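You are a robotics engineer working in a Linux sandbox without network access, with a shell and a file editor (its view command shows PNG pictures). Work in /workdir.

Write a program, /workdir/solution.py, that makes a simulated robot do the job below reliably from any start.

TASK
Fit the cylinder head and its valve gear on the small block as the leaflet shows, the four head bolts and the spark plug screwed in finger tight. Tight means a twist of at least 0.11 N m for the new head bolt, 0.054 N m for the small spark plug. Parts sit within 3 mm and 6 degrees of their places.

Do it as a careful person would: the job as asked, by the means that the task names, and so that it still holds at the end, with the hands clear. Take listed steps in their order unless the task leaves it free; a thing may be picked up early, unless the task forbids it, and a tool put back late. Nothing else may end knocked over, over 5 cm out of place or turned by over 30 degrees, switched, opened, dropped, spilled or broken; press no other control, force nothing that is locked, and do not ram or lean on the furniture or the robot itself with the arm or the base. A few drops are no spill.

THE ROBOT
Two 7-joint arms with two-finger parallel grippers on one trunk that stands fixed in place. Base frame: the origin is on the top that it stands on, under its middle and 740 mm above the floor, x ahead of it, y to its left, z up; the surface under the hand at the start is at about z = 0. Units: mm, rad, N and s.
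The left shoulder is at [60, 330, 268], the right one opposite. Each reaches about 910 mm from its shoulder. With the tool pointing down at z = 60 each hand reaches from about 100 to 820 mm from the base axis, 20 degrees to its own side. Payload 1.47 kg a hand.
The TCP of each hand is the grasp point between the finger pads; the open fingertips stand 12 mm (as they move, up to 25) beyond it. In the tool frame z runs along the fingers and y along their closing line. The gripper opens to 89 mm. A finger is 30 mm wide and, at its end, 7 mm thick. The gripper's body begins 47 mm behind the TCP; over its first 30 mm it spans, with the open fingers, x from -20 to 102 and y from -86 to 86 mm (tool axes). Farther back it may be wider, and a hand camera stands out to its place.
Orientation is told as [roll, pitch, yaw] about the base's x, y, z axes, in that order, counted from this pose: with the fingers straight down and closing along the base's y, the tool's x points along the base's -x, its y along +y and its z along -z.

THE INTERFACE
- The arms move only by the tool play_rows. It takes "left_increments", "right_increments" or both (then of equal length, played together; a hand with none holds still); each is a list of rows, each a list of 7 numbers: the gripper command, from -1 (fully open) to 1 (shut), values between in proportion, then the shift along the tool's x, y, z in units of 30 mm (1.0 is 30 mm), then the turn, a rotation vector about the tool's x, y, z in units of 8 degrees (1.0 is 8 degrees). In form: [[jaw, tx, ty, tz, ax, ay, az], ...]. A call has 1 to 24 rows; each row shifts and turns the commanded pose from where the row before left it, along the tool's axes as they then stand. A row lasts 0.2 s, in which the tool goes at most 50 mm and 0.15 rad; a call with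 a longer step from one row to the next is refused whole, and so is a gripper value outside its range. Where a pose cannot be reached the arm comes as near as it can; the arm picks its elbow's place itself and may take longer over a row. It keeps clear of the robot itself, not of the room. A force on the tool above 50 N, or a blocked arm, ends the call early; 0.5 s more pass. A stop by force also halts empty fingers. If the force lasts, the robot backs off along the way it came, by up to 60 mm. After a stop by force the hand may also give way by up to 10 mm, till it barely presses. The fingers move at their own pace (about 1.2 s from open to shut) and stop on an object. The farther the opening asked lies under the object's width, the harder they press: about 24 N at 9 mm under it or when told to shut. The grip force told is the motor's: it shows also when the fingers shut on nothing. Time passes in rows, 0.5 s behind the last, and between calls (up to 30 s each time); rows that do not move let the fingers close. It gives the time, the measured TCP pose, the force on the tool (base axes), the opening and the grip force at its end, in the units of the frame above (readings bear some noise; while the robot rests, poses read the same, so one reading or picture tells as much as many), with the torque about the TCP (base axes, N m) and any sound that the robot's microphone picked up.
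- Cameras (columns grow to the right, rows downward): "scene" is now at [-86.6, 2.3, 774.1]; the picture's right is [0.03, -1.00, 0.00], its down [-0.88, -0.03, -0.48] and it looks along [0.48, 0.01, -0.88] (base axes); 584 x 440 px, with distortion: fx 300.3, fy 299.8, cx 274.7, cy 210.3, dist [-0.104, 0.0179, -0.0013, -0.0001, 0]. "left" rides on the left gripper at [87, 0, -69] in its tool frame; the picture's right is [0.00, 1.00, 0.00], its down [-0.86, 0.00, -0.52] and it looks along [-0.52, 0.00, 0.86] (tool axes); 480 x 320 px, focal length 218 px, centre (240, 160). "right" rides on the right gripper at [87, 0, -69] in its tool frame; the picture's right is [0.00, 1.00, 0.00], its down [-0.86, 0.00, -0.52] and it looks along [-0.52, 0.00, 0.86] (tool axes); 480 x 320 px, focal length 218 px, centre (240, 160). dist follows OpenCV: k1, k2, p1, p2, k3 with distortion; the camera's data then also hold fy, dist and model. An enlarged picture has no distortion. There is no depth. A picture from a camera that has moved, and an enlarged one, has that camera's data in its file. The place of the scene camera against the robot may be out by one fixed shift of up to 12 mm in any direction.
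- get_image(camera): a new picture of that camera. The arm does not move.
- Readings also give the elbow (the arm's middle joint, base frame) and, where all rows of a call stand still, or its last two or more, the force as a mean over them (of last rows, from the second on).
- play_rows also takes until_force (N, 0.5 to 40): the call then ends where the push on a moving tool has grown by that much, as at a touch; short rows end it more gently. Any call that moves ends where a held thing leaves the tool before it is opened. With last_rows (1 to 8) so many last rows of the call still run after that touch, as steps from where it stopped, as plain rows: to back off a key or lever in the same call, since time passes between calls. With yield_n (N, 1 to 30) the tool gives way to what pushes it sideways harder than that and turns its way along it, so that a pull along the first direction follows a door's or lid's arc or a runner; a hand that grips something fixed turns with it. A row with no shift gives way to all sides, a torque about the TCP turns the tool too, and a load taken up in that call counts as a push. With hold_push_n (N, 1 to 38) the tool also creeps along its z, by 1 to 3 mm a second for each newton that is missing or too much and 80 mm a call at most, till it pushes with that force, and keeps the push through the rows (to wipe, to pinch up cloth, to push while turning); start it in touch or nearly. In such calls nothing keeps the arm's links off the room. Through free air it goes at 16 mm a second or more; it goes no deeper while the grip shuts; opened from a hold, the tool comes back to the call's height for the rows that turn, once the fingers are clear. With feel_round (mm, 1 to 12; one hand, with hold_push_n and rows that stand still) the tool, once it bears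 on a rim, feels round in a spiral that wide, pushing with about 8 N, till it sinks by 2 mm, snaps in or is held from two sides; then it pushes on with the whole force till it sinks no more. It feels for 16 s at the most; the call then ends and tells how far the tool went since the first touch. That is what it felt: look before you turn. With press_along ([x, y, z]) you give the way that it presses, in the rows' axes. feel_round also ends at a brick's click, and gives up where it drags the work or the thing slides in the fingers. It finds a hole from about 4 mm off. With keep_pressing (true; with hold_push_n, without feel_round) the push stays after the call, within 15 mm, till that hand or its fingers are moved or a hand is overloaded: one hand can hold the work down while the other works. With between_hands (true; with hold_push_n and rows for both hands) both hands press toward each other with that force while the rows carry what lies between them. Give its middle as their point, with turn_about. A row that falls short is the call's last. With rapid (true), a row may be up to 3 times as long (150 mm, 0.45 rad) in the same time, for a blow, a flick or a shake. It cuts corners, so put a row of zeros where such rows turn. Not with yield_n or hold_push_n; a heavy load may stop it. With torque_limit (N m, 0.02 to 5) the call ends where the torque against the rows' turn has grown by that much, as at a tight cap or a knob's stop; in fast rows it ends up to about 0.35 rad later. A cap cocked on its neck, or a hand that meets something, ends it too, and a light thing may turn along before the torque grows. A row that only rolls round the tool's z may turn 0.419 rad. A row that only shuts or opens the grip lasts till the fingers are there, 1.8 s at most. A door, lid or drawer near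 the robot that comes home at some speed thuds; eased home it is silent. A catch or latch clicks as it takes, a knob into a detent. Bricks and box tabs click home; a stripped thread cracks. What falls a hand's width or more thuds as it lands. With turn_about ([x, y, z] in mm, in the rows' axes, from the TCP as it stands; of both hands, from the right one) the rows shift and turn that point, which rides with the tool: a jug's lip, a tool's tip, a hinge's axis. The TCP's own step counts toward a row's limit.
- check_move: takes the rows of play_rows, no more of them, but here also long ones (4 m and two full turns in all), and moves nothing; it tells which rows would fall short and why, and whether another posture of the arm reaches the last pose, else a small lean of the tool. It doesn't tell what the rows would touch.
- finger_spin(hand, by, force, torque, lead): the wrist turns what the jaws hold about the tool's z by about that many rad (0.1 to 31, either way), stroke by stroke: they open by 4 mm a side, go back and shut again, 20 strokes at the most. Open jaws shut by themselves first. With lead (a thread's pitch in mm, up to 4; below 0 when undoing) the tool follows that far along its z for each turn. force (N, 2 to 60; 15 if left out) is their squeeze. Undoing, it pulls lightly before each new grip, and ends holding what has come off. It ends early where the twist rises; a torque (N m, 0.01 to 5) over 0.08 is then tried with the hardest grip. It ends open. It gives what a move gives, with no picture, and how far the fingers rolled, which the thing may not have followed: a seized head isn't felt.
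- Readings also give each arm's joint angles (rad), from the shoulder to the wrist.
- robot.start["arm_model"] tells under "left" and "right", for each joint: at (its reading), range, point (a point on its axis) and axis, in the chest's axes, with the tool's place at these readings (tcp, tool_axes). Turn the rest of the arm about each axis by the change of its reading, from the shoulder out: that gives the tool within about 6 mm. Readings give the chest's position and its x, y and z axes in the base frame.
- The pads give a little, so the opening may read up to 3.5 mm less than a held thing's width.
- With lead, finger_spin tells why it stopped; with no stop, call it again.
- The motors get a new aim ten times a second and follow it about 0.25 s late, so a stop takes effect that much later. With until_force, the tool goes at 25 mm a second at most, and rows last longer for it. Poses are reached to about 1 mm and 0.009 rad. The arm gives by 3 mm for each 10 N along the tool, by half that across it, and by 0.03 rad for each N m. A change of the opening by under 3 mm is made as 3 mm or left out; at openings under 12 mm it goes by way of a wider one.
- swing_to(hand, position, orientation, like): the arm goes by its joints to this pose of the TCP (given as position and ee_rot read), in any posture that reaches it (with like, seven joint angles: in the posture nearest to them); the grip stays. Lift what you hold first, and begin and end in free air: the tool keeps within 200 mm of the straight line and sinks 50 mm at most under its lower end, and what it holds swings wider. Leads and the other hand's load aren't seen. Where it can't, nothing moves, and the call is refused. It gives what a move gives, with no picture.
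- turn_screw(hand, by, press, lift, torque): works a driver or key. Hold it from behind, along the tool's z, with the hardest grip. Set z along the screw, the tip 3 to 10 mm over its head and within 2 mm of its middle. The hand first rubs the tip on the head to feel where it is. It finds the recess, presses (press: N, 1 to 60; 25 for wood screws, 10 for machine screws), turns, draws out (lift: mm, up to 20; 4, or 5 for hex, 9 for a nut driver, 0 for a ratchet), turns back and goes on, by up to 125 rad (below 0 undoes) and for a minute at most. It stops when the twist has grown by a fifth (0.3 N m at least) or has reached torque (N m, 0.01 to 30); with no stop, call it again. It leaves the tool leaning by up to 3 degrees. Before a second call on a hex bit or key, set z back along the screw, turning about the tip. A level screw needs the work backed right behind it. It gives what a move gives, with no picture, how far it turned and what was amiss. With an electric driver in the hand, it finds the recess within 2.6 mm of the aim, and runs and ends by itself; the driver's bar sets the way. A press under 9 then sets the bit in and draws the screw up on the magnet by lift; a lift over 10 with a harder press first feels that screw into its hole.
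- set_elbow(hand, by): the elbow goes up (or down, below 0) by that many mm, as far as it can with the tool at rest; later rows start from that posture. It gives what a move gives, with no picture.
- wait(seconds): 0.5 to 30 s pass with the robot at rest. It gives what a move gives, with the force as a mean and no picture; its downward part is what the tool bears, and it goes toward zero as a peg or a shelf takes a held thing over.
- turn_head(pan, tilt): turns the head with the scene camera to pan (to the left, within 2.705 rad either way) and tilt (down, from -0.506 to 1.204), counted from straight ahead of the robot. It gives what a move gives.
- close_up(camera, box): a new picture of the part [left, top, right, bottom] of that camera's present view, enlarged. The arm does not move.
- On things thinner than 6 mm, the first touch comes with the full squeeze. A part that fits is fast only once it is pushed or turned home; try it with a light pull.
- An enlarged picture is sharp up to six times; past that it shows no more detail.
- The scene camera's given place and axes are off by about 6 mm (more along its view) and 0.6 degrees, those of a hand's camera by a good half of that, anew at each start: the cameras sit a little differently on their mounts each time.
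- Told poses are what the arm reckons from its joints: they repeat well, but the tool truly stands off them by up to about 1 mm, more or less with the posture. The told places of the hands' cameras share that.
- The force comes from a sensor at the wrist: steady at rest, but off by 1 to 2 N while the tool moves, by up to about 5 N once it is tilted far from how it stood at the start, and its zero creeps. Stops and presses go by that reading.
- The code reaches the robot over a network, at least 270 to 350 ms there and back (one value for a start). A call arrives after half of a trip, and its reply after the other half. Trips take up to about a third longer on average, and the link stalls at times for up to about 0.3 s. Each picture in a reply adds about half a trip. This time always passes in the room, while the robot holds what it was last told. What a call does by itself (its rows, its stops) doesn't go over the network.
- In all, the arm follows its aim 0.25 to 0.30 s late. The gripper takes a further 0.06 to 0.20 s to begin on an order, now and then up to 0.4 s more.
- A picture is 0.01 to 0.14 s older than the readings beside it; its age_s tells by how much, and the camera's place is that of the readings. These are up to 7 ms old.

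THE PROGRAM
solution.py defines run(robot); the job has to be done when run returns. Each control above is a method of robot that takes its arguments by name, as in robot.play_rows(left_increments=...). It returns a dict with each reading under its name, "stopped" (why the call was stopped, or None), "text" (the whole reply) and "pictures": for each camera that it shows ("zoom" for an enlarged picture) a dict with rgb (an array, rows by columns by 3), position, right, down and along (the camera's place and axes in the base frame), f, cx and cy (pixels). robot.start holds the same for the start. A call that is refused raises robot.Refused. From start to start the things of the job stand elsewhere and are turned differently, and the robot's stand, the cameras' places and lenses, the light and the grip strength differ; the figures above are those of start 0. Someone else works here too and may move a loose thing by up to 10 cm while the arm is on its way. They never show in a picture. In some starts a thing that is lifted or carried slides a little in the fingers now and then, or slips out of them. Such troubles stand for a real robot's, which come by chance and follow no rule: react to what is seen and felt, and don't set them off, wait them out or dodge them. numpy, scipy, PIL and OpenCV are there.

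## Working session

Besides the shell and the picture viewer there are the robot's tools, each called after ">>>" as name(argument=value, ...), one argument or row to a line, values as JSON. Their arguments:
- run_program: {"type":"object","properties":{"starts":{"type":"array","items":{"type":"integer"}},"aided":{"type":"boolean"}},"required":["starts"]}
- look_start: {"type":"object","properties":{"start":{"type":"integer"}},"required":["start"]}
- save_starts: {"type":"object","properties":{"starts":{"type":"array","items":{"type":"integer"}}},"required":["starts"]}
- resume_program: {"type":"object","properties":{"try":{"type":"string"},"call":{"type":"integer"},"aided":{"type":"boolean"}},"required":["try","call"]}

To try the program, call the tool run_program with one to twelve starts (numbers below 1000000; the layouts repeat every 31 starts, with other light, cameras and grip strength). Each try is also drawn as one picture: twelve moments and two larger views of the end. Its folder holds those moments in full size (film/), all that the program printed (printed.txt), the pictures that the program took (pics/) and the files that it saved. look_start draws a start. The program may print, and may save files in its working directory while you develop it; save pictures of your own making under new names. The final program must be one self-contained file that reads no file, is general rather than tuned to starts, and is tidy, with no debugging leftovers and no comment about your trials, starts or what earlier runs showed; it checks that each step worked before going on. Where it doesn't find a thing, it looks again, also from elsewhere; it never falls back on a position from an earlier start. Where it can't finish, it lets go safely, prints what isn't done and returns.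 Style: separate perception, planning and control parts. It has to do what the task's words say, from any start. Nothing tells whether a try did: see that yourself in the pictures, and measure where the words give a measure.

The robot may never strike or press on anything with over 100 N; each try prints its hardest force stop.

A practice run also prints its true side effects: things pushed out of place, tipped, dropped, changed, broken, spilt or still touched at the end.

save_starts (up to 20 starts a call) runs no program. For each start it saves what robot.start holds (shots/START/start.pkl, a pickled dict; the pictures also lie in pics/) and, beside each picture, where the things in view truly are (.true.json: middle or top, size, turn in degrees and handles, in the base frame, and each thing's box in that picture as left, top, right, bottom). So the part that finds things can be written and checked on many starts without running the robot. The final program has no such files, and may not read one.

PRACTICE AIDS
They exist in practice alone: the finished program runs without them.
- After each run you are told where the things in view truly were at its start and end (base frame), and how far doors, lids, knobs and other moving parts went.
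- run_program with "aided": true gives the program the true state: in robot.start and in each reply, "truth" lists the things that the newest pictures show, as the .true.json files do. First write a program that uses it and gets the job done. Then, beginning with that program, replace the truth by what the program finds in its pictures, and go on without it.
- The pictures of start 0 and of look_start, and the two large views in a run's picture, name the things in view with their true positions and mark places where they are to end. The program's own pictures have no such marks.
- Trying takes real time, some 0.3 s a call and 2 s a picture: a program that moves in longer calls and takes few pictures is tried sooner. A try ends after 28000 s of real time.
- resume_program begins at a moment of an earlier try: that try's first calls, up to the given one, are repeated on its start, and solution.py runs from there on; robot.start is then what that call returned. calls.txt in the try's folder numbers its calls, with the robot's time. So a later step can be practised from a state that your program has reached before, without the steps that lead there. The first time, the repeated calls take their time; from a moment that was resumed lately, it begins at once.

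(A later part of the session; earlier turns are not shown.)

```bash
cd /workdir; cat src/e_control.py
```

```text
# ----------------------------------------------------------------------------------------------
# Control
# ----------------------------------------------------------------------------------------------

class Setback(Exception):
    """A try at something went wrong; another one may succeed. `tool` is a pose that did not work."""

    def __init__(self, what, tool=None):
        super().__init__(what)
        self.tool = tool


class Defeat(Exception):
    """The job cannot be finished."""


class Arm:
    """Moves one arm to poses in the base frame and takes pictures with its camera."""

    ROW_MM, ROW_DEGREES, ROWS_PER_CALL = 30.0, 8.0, 24

    def __init__(self, robot, side, readings):
        self.robot, self.side, self.readings = robot, side, readings
        self.aim = self.pose
        self.jaw = self._jaw_for(self.width)
        self.camera = Camera()

    # Readings

    def _reading(self, name):
        return self.readings[f'{self.side}_{name}']

    @property
    def pose(self):
        axes = Rotation.from_euler('xyz', self._reading('ee_rot')).as_matrix() @ TOOL_DOWN
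        return Pose(self._reading('position'), axes)

    @property
    def width(self):
        return self._reading('grip_width')

    @property
    def twist(self):
        """The wrist's turn from the middle of its range."""
        last_joint = np.degrees(self._reading('joint angles')[6]) * SIDE_SIGN[self.side]
        twist = wrist_twist(self.side, self.pose)
        return twist + 360 * round((last_joint - twist) / 360)

    # Rows

    @staticmethod
    def _jaw_for(width):
        return float(np.clip(1 - 2 * width / FULL_OPENING, -1, 1))

    def _rows(self, goals, step, turn):
        """Rows through the goals, rounded as the robot rounds them, each with the pose it ends at."""
        rows, at = [], self.aim
        for goal in goals:
            start, spin = at, at.turn_to(goal)
            count = int(np.ceil(max(np.linalg.norm(goal.p - start.p) / step, np.linalg.norm(spin) / turn, 1)))
            for share in np.arange(1, count + 1) / count:
                wanted = Pose(start.p + share * (goal.p - start.p), rotation(spin, share) @ start.R)
                shift = (at.R.T @ (wanted.p - at.p)).round(1)
                angles = (at.R.T @ at.turn_to(wanted)).round(1)
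                at = at @ Pose(shift, rotation(angles, 1))
                row = [self.jaw, *(shift / self.ROW_MM), *(angles / self.ROW_DEGREES)]
                rows.append(([float(value) for value in row], at))
        return rows

    def _call(self, control, **arguments):
        try:
            reply = getattr(self.robot, control)(**arguments)
        except self.robot.Refused as refusal:
            raise Setback(f'{control} was refused: {refusal}') from refusal
        self.readings.update(reply)
        return reply

    def _play(self, rows, **options):
        return self._call('play_rows', **{f'{self.side}_increments': rows}, **options)

    def _still(self, count, **options):
        return self._play([[self.jaw] + [0.0] * 6] * count, **options)

    def _anchor(self):
        """Keeps the reckoned aim within the arm's known play of the measured pose."""
        pose = self.pose
        spin = np.clip(pose.turn_to(self.aim), -0.25, 0.25)
        self.aim = Pose(pose.p + np.clip(self.aim.p - pose.p, -0.5, 0.5), rotation(spin, 1) @ pose.R)

    # Moves

    def can_reach(self, goals):
        goals = goals or [self.aim]
        for thin in range(1, len(goals) + 1):
            rows = [row for row, _ in self._rows(goals[::-thin][::-1], 600, 120)]
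            if len(rows) <= self.ROWS_PER_CALL:
                break
        return 'fall short' not in self._call('check_move', **{f'{self.side}_increments': rows})['text']

    def move(self, *goals, step=45.0, turn=8.3, **guard):
        """Goes through the goals. Tells whether it got to the last one."""
        rows = self._rows(goals, step, turn)
        for first in range(0, len(rows), self.ROWS_PER_CALL):
            batch = rows[first:first + self.ROWS_PER_CALL]
            reply = self._play([row for row, _ in batch], **guard)
            if reply['stopped'] or 'out of reach' in reply['text']:
                self.aim = self.pose
                return False
            self.aim = batch[-1][1]
        self._anchor()
        return True

    def settle(self, goal):
        """Goes to a goal nearby in free air and corrects what is left of the error."""
        for _ in range(3):
            if np.abs(goal.p - self.pose.p).max() < 0.55 and np.abs(self.pose.turn_to(goal)).max() < 0.3:
                break
            self.move(goal)

    def rise(self, by, **options):
        return self.move(self.aim.shifted(by * Z), **options)

    def press(self, force, seconds, **options):
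        """Creeps straight down until the tool pushes with this force, and more where a lean blurs its feel."""
        if self.aim.tilt > 2:
            options['press_along'] = (-self.aim.R[2]).round(3).tolist()
        self._still(int(np.clip(seconds / 0.2, 2, self.ROWS_PER_CALL)), hold_push_n=force + self.aim.tilt // 12, **options)
        self.aim = self.pose

    def grip(self, width):
        self.jaw = self._jaw_for(width)
        self._still(1)

    def spin(self, radians, thread):
        """Screws what stands between the fingers in or, below 0, out. Tells why it stopped, if it did."""
        reply = self._call('finger_spin', hand=self.side, by=radians, torque=thread.torque,
                           lead=float(np.sign(radians) * thread.pitch))
        self.aim, self.jaw = self.pose, self._jaw_for(self.width)
        return reply['stopped']

    def raise_elbow(self):
        self._call('set_elbow', hand=self.side, by=200)
        self._anchor()

    def swing(self, goal):
        """Goes by the joints to an upright goal, into the plain posture with the elbow up."""
        azimuth = float(np.radians(bearing(goal.p - SHOULDER[self.side])))
        self._call('swing_to', hand=self.side, position=goal.p.tolist(), orientation=[0.0, 0.0, float(np.radians(goal.yaw))],
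                   like=[-SIDE_SIGN[self.side] * azimuth, -0.4, 0.0, 1.9, 0.0, 1.6, 0.0])
        self.aim = self.pose

    # Pictures

    def pictures(self, left, top, width, tiles=1):
        """Enlarged views that tile a box of the camera's picture."""
        wide = 3 * int(np.ceil(width / tiles / 3))
        high = wide * 2 // 3
        left, top = int(np.clip(left, 0, 480 - tiles * wide)), int(np.clip(top, 0, 320 - tiles * high))
        views = []
        for row, column in np.ndindex(tiles, tiles):
            x, y = left + column * wide, top + row * high
            reply = self._call('close_up', camera=self.side, box=[x, y, x + wide, y + high])
            views.append(View(reply['pictures']['zoom'], self.camera, Part(fingers(round(self.width)), self.pose)))
        return views

    def overview(self):
        """All that the camera sees beside the fingers."""
        return self.pictures(102, 6, 276, tiles=2)

    def pictures_of(self, points, margin, tiles=1):
        """Enlarged views that take in these points, and so many mm round them."""
        seen = (self.pose @ HAND_CAMERA @ self.camera.mount).inverse()(points)
        depths = np.maximum(seen[:, 2:], 20)
        pixels = (240, 160) + HAND_FOCAL * seen[:, :2] / depths
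        room = HAND_FOCAL * margin / depths
        low, high = np.clip([(pixels - room).min(0), (pixels + room).max(0)], 0, (480, 320))
        width = np.clip(max((high - low) * (1, 1.5)), 80 * tiles, 474)
        return self.pictures(*((low + high) / 2 - (width / 2, width / 3)), width, tiles)


class Hands:
    """Takes one arm at a time about the bench while the other is parked, and handles parts with it."""

    HOVER = 30.0

    def __init__(self, robot, scene):
        readings = dict(robot.start)
        self.arms = {side: Arm(robot, side, readings) for side in SIDE_SIGN}
        self.scene = scene
        self.blocks = {}        # the block's pose as each arm reckons it, once its camera is calibrated
        self.arm = None         # the arm that is out
        self.held = None        # the part in its hand, in the tool's frame
        self.held_width = 0.0

    @property
    def grasp(self):
        """The tool in the held part's frame."""
        return self.held.pose.inverse()

    # Getting about

    def path(self, goal):
        arm = self.arm
        return route(self.scene, arm.side, arm.aim, arm.twist, goal, bulk(arm.width, self.held))

    def visit(self, tools):
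        """Goes to the first of these poses that the arm can get to. Tells whether there was one."""
        paths = (self.path(tool) for tool in islice(tools, 10))
        return any(self.arm.can_reach(path) and self.arm.move(*path) for path in paths)

    def travel(self, goal):
        for _ in range(2):
            arrived = self.arm.move(*self.path(goal))
            self.check_hold()
            if arrived:
                return
            self.arm.rise(50)
        raise Setback(f'the {self.arm.side} arm did not get through', goal)

    def fold(self, arm):
        """Parks an arm by its joints, from high over the bench."""
        arm.move(Pose((min(arm.aim.p[0], 380), arm.aim.p[1], 400), arm.aim.R))
        arm.swing(park_pose(arm.side))

    def park(self):
        if self.arm:
            goal = park_pose(self.arm.side)
            if self.arm.move(*self.path(goal)):
                with suppress(Setback):
                    self.arm.swing(goal)
            else:
                self.arm.rise(150)
                self.fold(self.arm)
        self.arm = None

    def use(self, side):
        if self.arm is not self.arms[side]:
            self.park()
            self.arm = self.arms[side]
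        if side in self.blocks:
            self.scene.see_block_at(self.blocks[side])

    def sides(self):
        """The cost of going on with each arm that is fit for work."""
        return {side: 8 * (self.arms[side] is not self.arm) for side in self.blocks}

    def in_turn(self):
        return sorted(self.arms, key=lambda side: self.arms[side] is not self.arm)

    # Handling

    def mind_elbow(self, tool):
        """Near its own shoulder the arm is in its own way unless the elbow is up."""
        if apart(tool.p, SHOULDER[self.arm.side]) < 260:
            with suppress(Setback):
                self.arm.raise_elbow()

    def hover(self, tool, opening):
        self.arm.grip(opening)
        self.travel(tool.shifted(self.HOVER * Z))
        self.mind_elbow(tool)

    def reach_down(self, tool):
        """Lowers the open fingers from where they hover, the last bit slowly."""
        arm = self.arm
        arm.settle(tool.shifted(self.HOVER * Z))
        if arm.move(*(tool.shifted(height * Z) for height in (4, 2.7, 1.6, 0.7, 0)), step=5, until_force=6):
            arm.settle(tool)
        elif arm.pose.p[2] > tool.p[2] + 2:
            arm.rise(self.HOVER, step=12)
            raise Setback('the fingers met something', tool)

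    def take(self, way):
        """Closes on a part from where the hand hovers, and lifts it."""
        arm, part = self.arm, way.part
        self.reach_down(way.pick)
        arm.grip(0)
        width = arm.width
        if abs(width - way.hold.width) > 3.5:
            self.let_go(way.opening)
            self.scene.lose(part)
            raise Setback(f'the fingers missed the {part.kind.name}', way.pick)
        planned, point = way.grasp.inverse(), way.hold.point
        actual = arm.pose.inverse() @ part.pose
        self.held, self.held_width = Part(part.kind, planned.shifted((actual(point) - planned(point)) * [1, 0, 1])), width
        self.scene.loose.remove(part)
        lifted = arm.rise(self.HOVER + depth_in_rack(part), step=12)
        self.check_hold()
        if not lifted:
            raise Setback(f'the {part.kind.name} did not come up', way.pick)

    def check_hold(self):
        if self.held and self.arm.width < self.held_width - 3:
            part, self.held = self.held.moved(self.arm.pose), None
            self.scene.lose(part)
            raise Setback(f'the {part.kind.name} slipped out of the fingers')

    def lower(self, goal, push):
        """Presses down until the tool is at the goal or sinks no more. Gives the mm that it stays above it."""
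        arm = self.arm
        for _ in range(5):
            before = arm.pose.p[2] - goal.p[2]
            arm.press(push, 1.2 + max(0, before) / 14)
            self.check_hold()
            left = arm.pose.p[2] - goal.p[2]
            if left < 0.7 or before - left < 0.4:
                break
        return left

    def insert(self, goal, entry, push, slack):
        """Brings the held part down through its guides, feeling for them if it lands beside. Tells whether it went in."""
        self.travel(goal.shifted((entry + 4) * Z))
        self.arm.settle(goal.shifted((entry + 4) * Z))
        left = self.lower(goal, push)
        if left > slack and entry > slack:
            self.arm.press(push + 4, 2, feel_round=3)
            left = self.lower(goal, push)
        return left <= slack

    def let_go(self, opening):
        self.arm.grip(opening)
        self.held = None
        self.arm.rise(self.HOVER, step=12)

    def release(self):
        self.let_go(self.held_width + 7)

    def screw_in(self, thread):
        """Turns the screw between the fingers till it stops. Tells whether it is tight and how far the hand sank."""
        start = self.arm.pose.p[2]
        for _ in range(4):
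            stopped = self.arm.spin(31, thread)
            if stopped:
                break
        return 'torque asked for' in (stopped or ''), start - self.arm.pose.p[2]
```

```bash
cd /workdir; cat src/f_job.py
```

```text
# ----------------------------------------------------------------------------------------------
# The job: looking
# ----------------------------------------------------------------------------------------------

class Eyes:
    """Takes the hands' cameras to where they are needed, and keeps the scene up to date."""

    def __init__(self, hands):
        self.hands, self.scene = hands, hands.scene
        self.sweeps = 0
        self.doubted = []       # places where a view from the side did not bear out the one from above

    # The whole bench

    def sweep_bench(self):
        """Views of the whole bench, from other places than the last time."""
        hands, views = self.hands, []
        for side in hands.in_turn():
            hands.use(side)
            own = [view for tool in survey_poses(side, self.sweeps % 2) if hands.visit([tool]) for view in hands.arm.overview()]
            if own and hands.arm.camera.wood is None:
                hands.arm.camera.wood = bench_hue(own)
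            views += own
        self.sweeps += 1
        return views

    def calibrate(self, side, sweep):
        hands, block = self.hands, self.scene.block
        hands.use(side)
        deck, camera = block.pose(BLOCK.edges[:, 0]), hands.arm.camera
        views = [view for tools in calibration_viewpoints(self.scene, side) if hands.visit(tools)
                 for view in hands.arm.pictures_of(deck, 12)]
        if len(views) < 5:
            views += [view for view in sweep if view.camera is camera and view.shows(deck.mean(0), 20)]
        block = calibrate(camera, views, block)
        if block:
            hands.blocks[side] = block.pose

    def get_bearings(self):
        hands, scene, views = self.hands, self.scene, []
        for arm in hands.arms.values():
            hands.fold(arm)
        while scene.block is None and self.sweeps < 2:
            views += self.sweep_bench()
            scene.find_block(views)
        if scene.block is None:
            raise Defeat('the block is not in sight')
        scene.map_heights(views)
        for side in hands.in_turn():
            self.calibrate(side, views)
        if not hands.blocks:
            raise Defeat('neither camera sees the block well')
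        hands.use(min(hands.blocks, key=hands.sides().get))
        scene.take_stock(views)

    def survey(self):
        self.scene.take_stock(self.sweep_bench())

    def seek(self, kind, near):
        """Looks round a place for a part that is gone. Tells whether it was found."""
        hands, scene, before = self.hands, self.scene, self.scene.loose_ones(kind)
        for turn in (0, 90):
            yaw = plain_yaw(hands.arm.side, near) + turn
            if hands.visit(viewpoints(scene, hands.arm.side, near * [1, 1, 0], yaw, hands.arm.width, 340, 20)):
                scene.find_missing(kind, hands.arm.overview())
            found = [part for part in scene.loose_ones(kind) if part not in before]
            if found:
                if found[0].on_stand and apart(found[0].middle, near) > 12:
                    self.survey()
                return True
        return False

    # Single parts

    def look_at(self, part, yaw, lean=12, height=None):
        """Goes above a part and takes a picture of it; none where no viewpoint is in reach."""
        hands, corners = self.hands, part.corners
        top = np.array([*part.middle[:2], corners[:, 2].max()])
        tools = viewpoints(self.scene, hands.arm.side, top, yaw, hands.arm.width, height or 140 + part.kind.radius / 2, lean)
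        return hands.arm.pictures_of(corners, 12) if hands.visit(tools) else []

    def sight(self, part, views, reach, trust=1.0, **plays):
        """Moves a part to where the views show it, or with less trust only part of the way. Tells whether they show it."""
        if not views:
            return False
        score, seen = locate(part, views, self.scene.besides(part), reach, 30 if part.period == 60 else 6, **plays)
        if score > convincing(part.kind):
            part.pose = part.pose.turned(part.pose.turn_to(seen.pose), trust).shifted(trust * (seen.pose.p - part.pose.p))
        return score > convincing(part.kind)

    def study_shaft(self, shaft, views):
        """Measures the camshaft's height, slope and roll from above and from two or three more sides."""
        arm, along = self.hands.arm, bearing(shaft.pose.R[:, 0])
        lobes = arm.pictures_of(shaft.pose([(-18, 0, 0), (24, 0, 0)]), 15)
        for yaw in sorted(along + np.array([-65, 65, 180]), key=lambda yaw: wrap(yaw - plain_yaw(arm.side, shaft.middle))):
            slanted = self.look_at(shaft, yaw, lean=42, height=125)
            views = views + slanted
            lobes += arm.pictures_of(shaft.pose([(-18, 0, 0), (24, 0, 0)]), 15) if slanted else []
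        self.sight(shaft, views, 3, height_play=10, tip_play=3)
        shaft.pose = read_roll(shaft, lobes, self.scene.besides(shaft))

    def examine(self, way):
        """Measures a loose part from above. Gives the views."""
        part = way.part
        views = self.look_at(part, way.pick.yaw)
        if not views:
            raise Setback(f'no view of the {part.kind.name}', way.pick)
        if not self.sight(part, views, 8):
            self.scene.lose(part)
            self.seek(part.kind, part.middle)
            raise Setback(f'the {part.kind.name} is not where it was')
        if part.kind is CAMSHAFT:
            self.study_shaft(part, views)
        return views

    def confirm(self, part, from_above):
        """Checks, from where the hand hovers, that a part is still there and as high as it was taken to be."""
        views, others = self.hands.arm.pictures_of(part.corners, 8), self.scene.besides(part)
        if share_in_sight(part, views[0], others) < 0.4 or any(apart(part.middle, place) < 3 for place in self.doubted):
            return
        score, seen = locate(part, views, others, 2.5, 3)
        if score > 0.8 * convincing(part.kind) and apart(seen.middle, part.middle) < 2:
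            return
        _, seen = locate(part, from_above + views, others, 2, 3, height_play=10)
        if min(agreement(seen, [view], others)[0] for view in from_above + views) < 0.8 * convincing(part.kind):
            self.doubted.append(part.middle)
            raise Setback(f'the {part.kind.name} has moved')
        part.pose = seen.pose

    def watch_load(self, hold):
        """Sees how the held part lies between the pads by now."""
        hands, tool = self.hands, self.hands.arm.pose
        part = hands.held.moved(tool)
        part = follow_slide(part, hands.arm.pictures_of(part.corners, 8), part.pose(hold.point), tool.R[:, 1])
        hands.held = part.moved(tool.inverse())

    def look_over(self, part):
        """Measures a part on the block from above, and with it what it lies on. Tells whether the part was seen."""
        arm, scene = self.hands.arm, self.scene
        heads = scene.fitted_ones(HEAD)
        aslant = arm.pictures_of(part.corners, 10) if part.kind in (DOWEL, TAPPET) else []
        wide = self.look_at((heads or [part])[0], arm.pose.yaw, height=190)
        for other in heads + scene.bare_washers():
            if other is not part:
                self.sight(other, wide, 4, trust=0.5 if other.kind is HEAD else 1)
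        close = arm.pictures_of(part.corners, 10) if wide and part.kind.radius < 50 else wide
        if not (self.sight(part, close, 4) or self.sight(part, close, 14)):
            return self.sight(part, self.look_at(part, arm.pose.yaw + 70), 6)
        if part.kind is CAMSHAFT:
            self.study_shaft(part, close)
        elif aslant:
            self.notice_height(part, aslant + close)
        return True

    def notice_height(self, part, views):
        """Lifts a part to where views from two places show it, if it clearly stands higher than it should."""
        others = self.scene.besides(part)
        score, seen = locate(part, views, others, 2, height_play=10)
        if seen.middle[2] > part.middle[2] + 4 and score > agreement(part, views, others)[0] + 0.05:
            part.pose = seen.pose

    def gauge(self, part):
        """Measures how high a part stands, from where the hand hovers and from above."""
        arm = self.hands.arm
        self.sight(part, arm.pictures_of(part.corners, 10) + self.look_at(part, arm.pose.yaw), 2, height_play=10)


# ----------------------------------------------------------------------------------------------
# The job: the leaflet, step by step
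# ----------------------------------------------------------------------------------------------

class Job:
    TRIES = 10
    ROLL_PLAY = 3.5

    def __init__(self, robot):
        self.scene = Scene()
        self.hands = Hands(robot, self.scene)
        self.eyes = Eyes(self.hands)
        self.tight = []
        self.corrections = Counter()    # per seat, how often its part had to be taken again

    def do(self):
        self.eyes.get_bearings()
        for index, step in enumerate(STEPS):
            for _ in range(len(step.places) + 4):
                vacancies = self.vacancies(STEPS[:index + 1])
                if vacancies:
                    self.fill(*vacancies[0])
            if self.vacancies(STEPS[:index + 1]):
                raise Defeat('the parts do not stay on their seats')
            for part in self.scene.fitted_ones(step.kind) if step.thread else ():
                self.tighten(step, part)

    def vacancies(self, steps):
        return [(step, place) for step in steps for place in step.places if not self.filled(step, place)]

    def filled(self, step, place):
        return bool(self.scene.fitted_ones(step.base) and self.scene.fitted_at(step.kind, step.seat(self.scene, place).p))

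    def undone(self):
        screws = [part for step in STEPS if step.thread for part in self.scene.fitted_ones(step.kind)]
        return ([f'fit a {step.kind.name}' for step, _ in self.vacancies(STEPS)]
                + [f'tighten a {part.kind.name}' for part in screws if part not in self.tight])

    # Fitting

    def fill(self, step, place):
        """Puts a part on one seat."""
        hands, shunned, stopovers = self.hands, [], 0
        for _ in range(self.TRIES):
            way = None
            try:
                way, views = self.prepare(step, place, shunned, stopovers)
                hands.hover(way.pick, way.opening)
                self.eyes.confirm(way.part, views)
                hands.take(way)
                if way.spot:
                    stopovers += 1
                    self.set_down(way.part, way.spot)
                else:
                    self.seat(step, place, way)
            except Setback as setback:
                print(f'Trying again: {setback}.')
                shunned += [(hands.arm.side, setback.tool)] if setback.tool and hands.arm else []
                if way and way.part not in self.scene.parts:
                    self.recover(step, place, way)
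            if self.filled(step, place):
                return
        raise Defeat(f'the {step.kind.name} could not be fitted')

    def supply(self, kind):
        """The loose parts to choose from; one that lies askew on the block comes first."""
        scene = self.scene
        for attempt in range(4):
            if not scene.loose_ones(kind):
                scene.lost = scene.lost if attempt < 2 else scene.lost[-1:]
                self.eyes.survey()
        if not scene.loose_ones(kind):
            raise Defeat(f'no {kind.name} is in sight')
        return [part for part in scene.loose_ones(kind) if part.on_block] or scene.loose_ones(kind)

    def prepare(self, step, place, shunned, stopovers):
        """Plans a transfer that rests on a close look at its part, and that the arm says it can go."""
        hands, parts, views, seen_by = self.hands, self.supply(step.kind), [], None
        for _ in range(16):
            _, way = Planner(self.scene, step, step.seat(self.scene, place), parts, hands.sides(), shunned, stopovers).best()
            if way is None:
                break
            hands.use(way.side)
            if seen_by != way.side:
                hands.arm.grip(way.opening)
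                parts, views, seen_by = [way.part], self.eyes.examine(way), way.side
                continue
            hands.mind_elbow(way.pick)
            goal = way.place(step, step.seat(self.scene, place))
            paths = transfer_routes(self.scene, way, hands.arm.aim, hands.arm.twist, goal, step.entry)
            refused = next((path[-1] for path in paths if not hands.arm.can_reach(path)), None)
            if refused is None:
                return way, views
            shunned.append((way.side, refused))
        hands.park()
        raise Setback(f'no way to take the {step.kind.name}')

    def set_down(self, part, pose):
        """Puts the held part on the bench or back in its rack."""
        hands = self.hands
        part.pose = pose
        hands.insert(pose @ hands.grasp, depth_in_rack(part) + 4, push=4, slack=8)
        hands.release()
        self.scene.loose.append(part)

    def recover(self, step, place, way):
        """After a setback on the way, puts a part back where it was taken from, or looks for it if it got away."""
        hands, scene = self.hands, self.scene
        with suppress(Setback):
            if hands.held:
                return self.set_down(way.part, way.part.pose)
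        if hands.held:
            raise Defeat(f'the {step.kind.name} cannot be put back')
        last_seen, seat = scene.lost[-1].middle, step.seat(scene, place)
        hands.arm.rise(hands.HOVER, step=12)
        if not self.eyes.seek(step.kind, last_seen) and way.turn and apart(last_seen, seat.p) < 25:
            self.inspect(step, place, Part(step.kind, seat @ way.turn), meant=False)

    def seat(self, step, place, way):
        """Puts the held part on its seat and looks at it."""
        hands, scene, part = self.hands, self.scene, way.part
        seat = step.seat(scene, place)
        washer = scene.fitted_at(WASHER, seat.p) if step.kind is BOLT else None
        aim = seat.shifted((washer.pose.p - seat.p) * [0.5, 0.5, 0]) if washer else seat
        if step.kind in WIDE_KINDS:
            hands.travel(way.place(step, aim, hands.grasp).shifted((step.entry + 18) * Z))
            self.eyes.watch_load(way.hold)
        goal = way.place(step, aim, hands.grasp)
        if not hands.insert(goal, step.entry - way.drop(step, aim, hands.grasp), step.push, step.slack):
            hands.arm.move(goal.shifted((step.entry + 8) * Z), step=12)
            raise Setback(f'the {step.kind.name} does not go in', goal)
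        part.pose = Pose((*(hands.arm.pose @ hands.held.pose).p[:2], seat.p[2]), (seat @ way.turn).R)
        hands.release()
        if not self.inspect(step, place, part, meant=abs(roll_of(way.turn)) < 1):
            scene.lose(part)
            if not self.eyes.seek(step.kind, seat.p):
                scene.fitted.append(part)

    def inspect(self, step, place, part, meant):
        """Looks for a part on its seat, and at the washers round it. Tells whether it was seen."""
        scene = self.scene
        scene.fitted.append(part)
        if not self.eyes.look_over(part):
            scene.fitted.remove(part)
            return False
        self.review(step, place, part, meant)
        for washer in scene.bare_washers():
            if min(apart(washer.pose.p, step.seat(scene, hole).p) for hole in BOLT_HOLES) > 2.8:
                scene.loosen(washer)
        return True

    def review(self, step, place, part, meant):
        """Counts a part as loose again unless it lies well on its seat; each correction makes the test milder."""
        off = step.seat(self.scene, place).inverse() @ part.pose
        faults = [apart(off.p, (0, 0)) / step.play, off.p[2] / 3, abs(roll_of(off)) / self.ROLL_PLAY]
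        if max(faults) > 1 + 0.35 * self.corrections[step, place]:
            self.corrections[step, place] += meant
            self.scene.loosen(part)

    # Tightening

    def tighten(self, step, part):
        """Screws a part in until it is tight and down."""
        hands, eyes, thread = self.hands, self.eyes, step.thread
        width = HOLDS[step.kind][0].width
        for _ in range(4):
            try:
                choice = screw_grasp(self.scene, step, part, hands.sides())
                if choice is None:
                    break
                side, tool = choice
                hands.use(side)
                hands.arm.grip(width + 8)
                eyes.sight(part, eyes.look_at(part, tool.yaw), 5)
                _, tool = screw_grasp(self.scene, step, part, {side: 0}) or choice
                hands.hover(tool, width + 8)
                hands.reach_down(tool)
                tight, sunk = hands.screw_in(thread)
                hands.arm.rise(hands.HOVER + 10, step=12)
                home = step.seat(self.scene, (0, 0)).p[2] - thread.length
                part.pose = part.pose.shifted(-np.clip(sunk, 0, max(0, part.pose.p[2] - home)) * Z)
                if tight and part.pose.p[2] > home + 2:
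                    eyes.gauge(part)
                if tight and part.pose.p[2] < home + 2.5:
                    self.tight.append(part)
                    return
            except Setback as setback:
                print(f'Trying again: {setback}.')
        raise Defeat(f'the {step.kind.name} could not be tightened')

    def withdraw(self):
        """Lets go of what is held, low over the bench, and parks the arm."""
        hands = self.hands
        with suppress(Setback):
            if hands.held:
                hands.lower(hands.arm.pose.shifted(-hands.arm.pose.p[2] * Z), push=4)
                hands.release()
        with suppress(Setback):
            hands.park()


def run(robot):
    job = Job(robot)
    try:
        job.do()
    except (Setback, Defeat) as reason:
        print(f'Stopped: {reason}. Not done: {"; ".join(job.undone())}.')
    job.withdraw()
```

```bash
cd /workdir; cat src/d1_plan.py src/d2_routes.py
```

```text
# ----------------------------------------------------------------------------------------------
# Planning: the leaflet's steps, and how a part is taken and where it is put
# ----------------------------------------------------------------------------------------------

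@dataclass
class Thread:
    length: float           # how far the part is screwed in from where it is set down
    torque: float           # N m to screw it in with
    tips: float             # the height on the part of the fingertips that turn it
    pitch: float = 1.25


@dataclass(eq=False)
class Step:
    """One picture of the leaflet."""
    kind: Kind
    base: Kind              # the part that the seats are counted from
    places: list            # of its seats
    z: float
    entry: float            # how far above its seat the part is clear of all that guides it
    rim: float              # how far above its seat the surface lies that fingertips can land on
    push: float             # N to seat it with
    slack: float = 7.0      # how far the hand may stop short, as it does when the part has sunk in the fingers
    drop: float = 4.5       # how far above its seat it may be let go
    play: float = 3.0       # how far beside its seat it may be left
    thread: Thread = None

    def seat(self, scene, place):
        return scene.fitted_ones(self.base)[0].pose @ Pose((*place, self.z))


STEPS = [
    Step(DOWEL, BLOCK, DOWEL_HOLES, DECK - 12, entry=12, rim=12, push=8),
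    Step(GASKET, BLOCK, [(0, 0)], DECK, entry=12, rim=0, push=4, slack=3),
    Step(HEAD, BLOCK, [(0, 0)], DECK + 2, entry=10, rim=0, push=10, slack=3),
    Step(SPRING, HEAD, BORES, 12, entry=19, rim=20.3, push=3),
    Step(TAPPET, HEAD, BORES, 19.9, entry=15, rim=11.6, push=4, play=2.2),
    Step(CAMSHAFT, HEAD, [(-3, 0)], 45, entry=16, rim=0, push=5, slack=4),
    Step(CAP, HEAD, [(-38, 0), (38, 0)], 46, entry=10, rim=0, push=4, slack=3, play=1.8),
    Step(WASHER, HEAD, BOLT_HOLES, 60, entry=2, rim=0, push=3, slack=4, play=1.8),
    Step(BOLT, HEAD, BOLT_HOLES, -2, entry=65, rim=65, push=4, drop=32, thread=Thread(8, 0.2, 79.8)),
    Step(PLUG, HEAD, [PLUG_HOLE], 12.2, entry=8, rim=8, push=4, slack=5.5, thread=Thread(4.2, 0.1, 56.5)),
]


@dataclass
class Hold:
    """A place at which a kind of part can be taken."""
    point: tuple            # the middle of what lies between the pads
    bite: float             # how far the fingertips go past it; below 0, how far they stop short of it
    width: int
    shift: float            # how far it may lie from the middle of the pads
    yaws: tuple = tuple(range(0, 360, 15))
    cost: float = 0.0
    seats: bool = True      # whether the part can go to its seat in this hold, or only to the bench


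HOLDS = {
    DOWEL: [Hold((0, 0, 18.5), 4.5, 10, 11)],
    GASKET: [Hold((0, y, 1), 4, 23, 4, (0, 180)) for y in (-32.6, 32.6)],
    HEAD: [Hold((0, 0, 26.5), 4.5, 30, 10, (0, 180))] + [Hold((x, 0, 40), 7, 18, 4, (90, 270), seats=False) for x in (-38, 38)],
    SPRING: [Hold((0, 0, 19), 2.2, 17, 10), Hold((0, 0, 17), 8, 17, 10)],
    TAPPET: [Hold((0, 0, 12.5), 4, 22, 10), Hold((0, 0, 11), 8, 22, 10)],
    CAMSHAFT: [Hold((-52, 0, 0), -12, 6, 0, (90, 270)), Hold((-52, 0, 0), -14.5, 6, 0, (90, 270), cost=12),
               Hold((41, 0, 0), 7, 19, 3, (0, 180), seats=False)],
    CAP: [Hold((0, 0, 8.5), 5, 56, 9, (0, 180)), Hold((0, 0, 8.5), 5, 18, 9, (90, 270))],
    WASHER: [Hold((0, 0, 1.2), 2.2, 18, 10, (0, 180)),
             Hold((0, 0, 1.2), 2.2, 18, 10, (*range(45, 136, 15), *range(225, 316, 15)), cost=10)],
    BOLT: [Hold((0, 0, 81), 4, 14, 8, tuple(range(30, 360, 60)))],
    PLUG: [Hold((0, 0, 57), 7, 11, 8)],
}
FALLEN_HOLDS = {
    DOWEL: [Hold((0, 0, 18.5), 4.2, 10, 11, (90, 270))],
    GASKET: [replace(hold, bite=1.8) for hold in HOLDS[GASKET]],
    SPRING: [Hold((0, 0, 18), 7.5, 17, 10, (90, 270))],
    BOLT: [Hold((0, 0, 57), 6, 8, 11, (90, 270))],
    PLUG: [Hold((0, 0, 57), 6.5, 11, 8, (90, 270))],
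}
LEANS = (0, -12, 12, -24, 24, -35, 35, -45, 45)
STEEPEST_LEAN = 48


@dataclass(eq=False)
class Transfer:
    """A way to move a part: to its seat, with a turn that its shape leaves free, or else to a spot on the bench."""
    side: str
    part: Part
    hold: Hold
    lean: float
    grasp: Pose = None      # the tool in the part's frame
    opening: int = 0        # while the fingers come down
    turn: Pose = None
    spot: Pose = None

    @property
    def pick(self):
        return self.part.pose @ self.grasp

    def place(self, step, seat, grasp=None):
        """The tool's pose when the part is down, or when the fingertips land before it is."""
        tool = (self.spot or seat @ self.turn) @ (grasp or self.grasp)
        tips = tool([[x, 0, fingertip(self.hold.width)] for x in (-HALF_FINGER, HALF_FINGER)])
        return tool.shifted(max(0, (0 if self.spot else seat.p[2] + step.rim) - tips[:, 2].min()) * Z)

    def drop(self, step, seat, grasp=None):
        """How far the part falls when it is let go."""
        return (self.place(step, seat, grasp) @ (grasp or self.grasp).inverse()).p[2] - (self.spot or seat).p[2]


def holds_of(part):
    fallen = not part.on_stand if part.kind is GASKET else part.on_side
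    return fallen and FALLEN_HOLDS.get(part.kind) or HOLDS[part.kind]


def picks(part, hold, lean):
    """The poses of a tool that leans so much about its closing line at a hold, each with its cost."""
    point, depth = part.pose(hold.point), fingertip(hold.width)
    unrolled = part.pose.R @ rotation(X, -roll_of(part.pose) * (part.kind is CAMSHAFT))
    for closing in (unrolled @ heading(yaw + 90) for yaw in hold.yaws):
        down = unit(closing[2] * closing - Z)
        axes = rotation(closing, lean) @ np.transpose([np.cross(closing, down), closing, down])
        if hold.bite < 0:
            yield 0, Pose(point + (hold.bite - depth) * axes[:, 2], axes)
            continue
        for shift in {share * hold.shift for share in (-1, -0.5, 0, 0.5, 1)}:
            lost = HALF_FINGER * abs(axes[2, 0]) + shift * axes[2, 0]
            if lost < 1.1 * hold.bite:
                tips = point + (lost - hold.bite) * Z - shift * axes[:, 0]
                yield (shift / 4) ** 2 + 15 * (lost / hold.bite) ** 2, Pose(tips - depth * axes[:, 2], axes)


def seat_turns(kind):
    """The turns that a part may be seated with, each with its cost. A rolled camshaft has to be taken again."""
    if kind is CAMSHAFT:
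        return [(100 * (roll != 0) + 2.5 * abs(roll), Pose(R=rotation(X, roll))) for roll in range(-180, 180, 5)]
    return [(0, Pose.level((0, 0, 0), yaw)) for yaw in np.arange(0, 360, kind.period or 15)]


def bench_poses(part):
    """The poses about the origin that a part can be set down in: upright if it needs no rack, and as it lies."""
    poses = [] if part.kind.stand else [Pose()]
    if (part.kind.stand or part.on_side) and not (part.on_stand or part.on_block):
        poses.append(part.pose.shifted(-np.array([*part.middle[:2], part.corners[:, 2].min()])))
    return [pose.turned(Z, yaw, np.zeros(3)) for pose in poses for yaw in range(0, 360, 60)]


def strain(side, tool):
    """How awkward a pose is for an arm; infinite where it is out of reach or the robot is in its own way."""
    wrist = tool(-200 * Z) - 200 * Z
    radius, twist = apart(wrist, SHOULDER[side]), abs(wrist_twist(side, tool))
    heights = (30, 130, 250, 370, 430)
    spare = min(radius - np.interp(wrist[2], heights, (172, 150, 130, 110, 110)),
                np.interp(wrist[2], heights, (722, 715, 680, 620, 570)) - radius)
    by_other, by_mast = apart(wrist, SHOULDER[OTHER_SIDE[side]]), off_segment(MAST, SHOULDER[side], wrist)
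    by_foot = np.hypot(*(tool(HAND_CORNERS) - SHOULDER['left' if tool.p[1] > 0 else 'right']).T[:2]).min()
    if spare < 0 or twist > 170 or tool.tilt > STEEPEST_LEAN or by_other < 175 or by_mast < 105 or by_foot < 66:
        return np.inf
    excesses = ((50 - spare) / 7, twist / 90, (twist - 135) / 4, (270 - by_other) / 8, (135 - by_mast) / 3, (90 - by_foot) / 1.5)
    return sum(max(0, excess) ** 2 for excess in excesses)


def crowding(scene, tool, width, besides):
    """The cost of how near the hand comes to other things, the fingers and the rest of it taken apart."""
    points = hand_points(width)
    room = scene.clearance(tool(points), besides)
    cost = 0.0 if room.min() > -4 else np.inf
    for part, needed, wanted in ((points[:, 2] > -22, 1, 5), (points[:, 2] <= -22, 3, 18)):
        least = room[part].min()
        cost += 30 * max(0, 1 - least / wanted) ** 2 + 40 * max(0, needed - least) + np.maximum(wanted - room[part], 0).mean()
    return cost


def cheapest(*stages):
    """The least total cost of a chain of choices, and its last choice.

    Each stage gives the (cost, choice) pairs that can follow a choice of the stage before.
    """
    queue, serial = [(0.0, 0, 0, None)], 0
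    while queue:
        cost, _, depth, choice = heappop(queue)
        if depth == len(stages):
            return cost, choice
        for extra, option in stages[depth](choice):
            if np.isfinite(extra):
                serial += 1
                heappush(queue, (cost + extra, serial, depth + 1, option))
    return np.inf, None


class Planner:
    """Finds the easiest way to bring one of some parts to a seat, or to where it is easier to take."""

    STOPOVER_COSTS = (80, 350, np.inf)

    def __init__(self, scene, step, seat, parts, sides, shunned, stopovers):
        self.scene, self.step, self.seat, self.parts = scene, step, seat, parts
        self.sides = sides          # the cost of using each arm
        self.shunned = shunned      # arms and poses that did not work
        self.stopover_cost = self.STOPOVER_COSTS[stopovers]
        self.turns, self.spots, self.end_costs = seat_turns(step.kind), {}, {}

    def best(self):
        return cheapest(self._holds, self._picks, self._openings, self._aims, self._ends, self._room_at_end)

    def _reach(self, side, tool):
        return strain(side, tool) + sum(
            15 + 150 * max(0, 1 - np.linalg.norm(other.turn_to(tool)) / 40)
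            for other_side, other in self.shunned if other_side == side and np.linalg.norm(other.p - tool.p) < 45)

    def _open_places(self):
        """A few places on the bench, each with a cost for being tight or far from the middle."""
        places = np.array([(x, y, 0) for x in range(220, 521, 20) for y in range(-340, 341, 20)], float)
        room = self.scene.open_ground(places) - self.step.kind.radius
        costs = np.maximum(0, 80 - room) / 2 + np.maximum(0, abs(places[:, 1]) - 120) / 8
        chosen = []
        for index in np.argsort(costs):
            if len(chosen) < 4 and room[index] > 10 and all(apart(places[index], place) > 90 for _, place in chosen):
                chosen.append((costs[index], places[index]))
        return chosen

    def _onward_cost(self, part, spot):
        there = Part(part.kind, spot)
        planner = Planner(self.scene.supposing(there, part), self.step, self.seat, [there], self.sides, self.shunned, -1)
        return min(planner.best()[0], 600)

    def _holds(self, _):
        for side, part, lean in product(self.sides, self.parts, LEANS):
            for hold in holds_of(part):
                if hold.seats or np.isfinite(self.stopover_cost):
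                    cost = self.sides[side] + hold.cost + 14 * (lean != 0) + (lean / 8) ** 2
                    yield cost, Transfer(side, part, hold, lean)

    def _picks(self, way):
        for cost, tool in picks(way.part, way.hold, way.lean):
            cost += self._reach(way.side, tool)
            for spare in (12, 7):
                yield cost + 12 - spare, replace(way, grasp=way.part.pose.inverse() @ tool, opening=way.hold.width + spare)

    def _openings(self, way):
        through_bore = [way.part] if way.part.kind is GASKET else []
        yield crowding(self.scene, way.pick, way.opening, through_bore), way

    def _aims(self, way):
        """To the seat or to the bench. A round part that is cocked in its hole is best stood on the bench first."""
        cocked = way.part.on_block and way.part.kind in (DOWEL, TAPPET)
        if way.hold.seats:
            yield 250 * cocked, (way, self._on_seat)
        yield self.stopover_cost, (way, self._on_bench)

    def _on_seat(self, way):
        return [(cost, replace(way, turn=turn)) for cost, turn in self.turns]

    def _on_bench(self, way):
        part = way.part
        if part not in self.spots:
            spots = [(cost, pose.shifted(place)) for cost, place in self._open_places() for pose in bench_poses(part)]
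            self.spots[part] = [(cost + self._onward_cost(part, spot), spot) for cost, spot in spots]
        return [(cost, replace(way, spot=spot)) for cost, spot in self.spots[part]]

    def _ends(self, aim):
        way, ends_of = aim
        for cost, end in ends_of(way):
            tool, drop = end.place(self.step, self.seat), end.drop(self.step, self.seat)
            if drop <= (2.5 if end.spot else self.step.drop):
                yield cost + self._reach(way.side, tool) + (tool.tilt / 8) ** 2, end

    def _room_at_end(self, way):
        tool = way.place(self.step, self.seat).shifted(2 * Z)
        key = (*tool.p.round(1), *tool.R[:, :2].ravel().round(2), way.hold.width)
        if key not in self.end_costs:
            self.end_costs[key] = crowding(self.scene, tool, way.hold.width + 6, self.parts)
        yield self.end_costs[key], way


def screw_grasp(scene, step, part, sides):
    """The arm and the tool's pose with which a screw that stands in its hole is best turned."""
    hold = HOLDS[part.kind][0]
    tools = [Pose.tool(part.pose.p + (step.thread.tips + fingertip(hold.width)) * Z, part.pose.yaw + yaw) for yaw in hold.yaws]
    return cheapest(lambda _: ((sides[side] + strain(side, tool), (side, tool)) for side in sides for tool in tools),
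                    lambda choice: [(crowding(scene, choice[1], hold.width + 8, [part]), choice)])[1]


# ----------------------------------------------------------------------------------------------
# Planning: routes and viewpoints
# ----------------------------------------------------------------------------------------------

def bulk(width, held):
    """Points all over the hand and what it holds, also where that may sink to, in the tool's frame."""
    points = hand_points(round(width))
    if held is None:
        return points
    load = np.vstack([held.pose(solid.surface(12)) for solid in held.kind.solids])
    return np.vstack([points, load, load + 10 * Z])


def depth_in_rack(part):
    return max(0.0, part.kind.stand - part.corners[:, 2].min()) if part.on_stand else 0.0


def free_height(scene, tool, points, margin):
    """The lowest height, from the tool's own up, at which these points of it have room."""
    for rise in range(0, 320, 10):
        if scene.clearance(tool(points) + rise * Z).min() > margin:
            break
    return tool.p[2] + rise


def sweep(side, start, twist, goal):
    """Poses from start to goal in even steps round the shoulder, which never wind the wrist up."""
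    def polar(tool, turn):
        azimuth = bearing(tool.p - SHOULDER[side])
        lean = rotation(Z, -azimuth) @ Pose.tool(tool.p, tool.yaw).turn_to(tool)
        return np.array([azimuth, turn, apart(tool.p, SHOULDER[side]), tool.p[2], *lean])

    first, last = polar(start, twist), polar(goal, wrist_twist(side, goal))
    change = last - first
    length = np.linalg.norm([np.radians(change[0]) * max(first[2], last[2]), change[2], change[3]])
    count = int(np.ceil(max(1, length / 38, (abs(change[0] + change[1]) + np.linalg.norm(change[4:])) / 8)))
    poses = []
    for azimuth, turn, radius, z, *lean in first + np.linspace(0, 1, count + 1)[:, None] * change:
        upright = Pose.tool(SHOULDER[side] + radius * heading(azimuth) + z * Z, azimuth + turn + 180)
        poses.append(upright.turned(rotation(Z, azimuth) @ lean, 1))
    return poses


def route(scene, side, start, twist, goal, points):
    """Poses that lead from start to goal over all that stands between, and no higher than needed."""
    poses = sweep(side, start, twist, goal)
    floor = min(105, 40 + apart(start.p, goal.p) / 2)
    needed = [free_height(scene, tool.shifted(max(0, floor - tool(points)[:, 2].min()) * Z), points, 14) for tool in poses]
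    needed = ndimage.maximum_filter1d(np.where(needed > np.array([tool.p[2] for tool in poses]) + 1, needed, 0), 3)
    heights = np.maximum(needed, [tool.p[2] for tool in poses])
    heights = np.minimum(np.maximum.accumulate(heights), np.maximum.accumulate(heights[::-1])[::-1])
    path = [Pose((*tool.p[:2], z), tool.R) for tool, z in zip(poses, heights)] + [goal]
    return [tool for before, tool in zip([start] + path, path)
            if np.linalg.norm(tool.p - before.p) + np.linalg.norm(before.turn_to(tool)) > 0.3]


def transfer_routes(scene, way, start, twist, place, entry):
    """The poses that lead from start to a transfer's pick, and those that lead from start by there to its place."""
    above = way.pick.shifted((30 + depth_in_rack(way.part)) * Z)
    there = route(scene, way.side, start, twist, above, bulk(way.opening, None))
    laden = bulk(way.hold.width, Part(way.part.kind, way.grasp.inverse()))
    onward = route(scene, way.side, above, wrist_twist(way.side, above), place.shifted((entry + 4) * Z), laden)
    return there + [way.pick], there + onward + [place]


def viewpoint(target, yaw, height, lean):
    """The upright tool whose camera looks at a target from this height, so many degrees off the vertical."""
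    axes = Pose.tool((0, 0, 0), yaw)
    return axes.shifted(target + height * Z + axes(X) * height * np.tan(np.radians(lean)) - axes(HAND_CAMERA.p))


def viewpoints(scene, side, target, yaw, width, height=170, lean=12):
    """Poses in reach and in the clear that show a target, those most like the wish first."""
    options = []
    for turn, rise, slant in product((0, -30, 30, -70, 70, -110, 110, -150, 150, 180), (0, 35, 70, 120), (0, 10, 20)):
        tool = viewpoint(target, yaw + turn, height + rise, lean + slant * np.sign(28 - lean))
        options.append((abs(turn) / 2 + rise / 8 + slant + strain(side, tool) / 2, tool))
    for cost, tool in sorted(options, key=lambda option: option[0]):
        if np.isfinite(cost) and scene.clearance(tool(hand_points(round(width)))).min() > 14:
            if not any(part.hides(target[None] + 2 * Z, tool(HAND_CAMERA.p))[0] for part in scene.parts if part.distance(target) > 3):
                yield tool


def park_pose(side):
    azimuth = 65 * SIDE_SIGN[side]
    return Pose.tool(SHOULDER[side] + 330 * heading(azimuth) + 400 * Z, azimuth + 180)


def survey_poses(side, again):
    """A sweep high over the arm's half of the bench; when it has to look again, from other places."""
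    xs, ys, yaw = ((170, 310, 450, 560), (600, 330, 60), 180) if again else ((220, 400, 580), (480, 150), 180)
    places = [(x, y * SIDE_SIGN[side], 370) for index, y in enumerate(ys) for x in xs[::(-1) ** index]]
    return [tool for tool in (Pose.tool(place, yaw) for place in places) if np.isfinite(strain(side, tool))]


def calibration_viewpoints(scene, side):
    """The choices for views of the deck from two heights at each of three turns of the wrist."""
    deck = scene.block.pose(DECK * Z)
    wishes = ((-90, 170, 17), (-90, 270, 30), (0, 170, 30), (0, 270, 12), (90, 270, 30), (90, 170, 17))
    return [viewpoints(scene, side, deck, plain_yaw(side, deck) + twist, FULL_OPENING, height, lean) for twist, height, lean in wishes]
```

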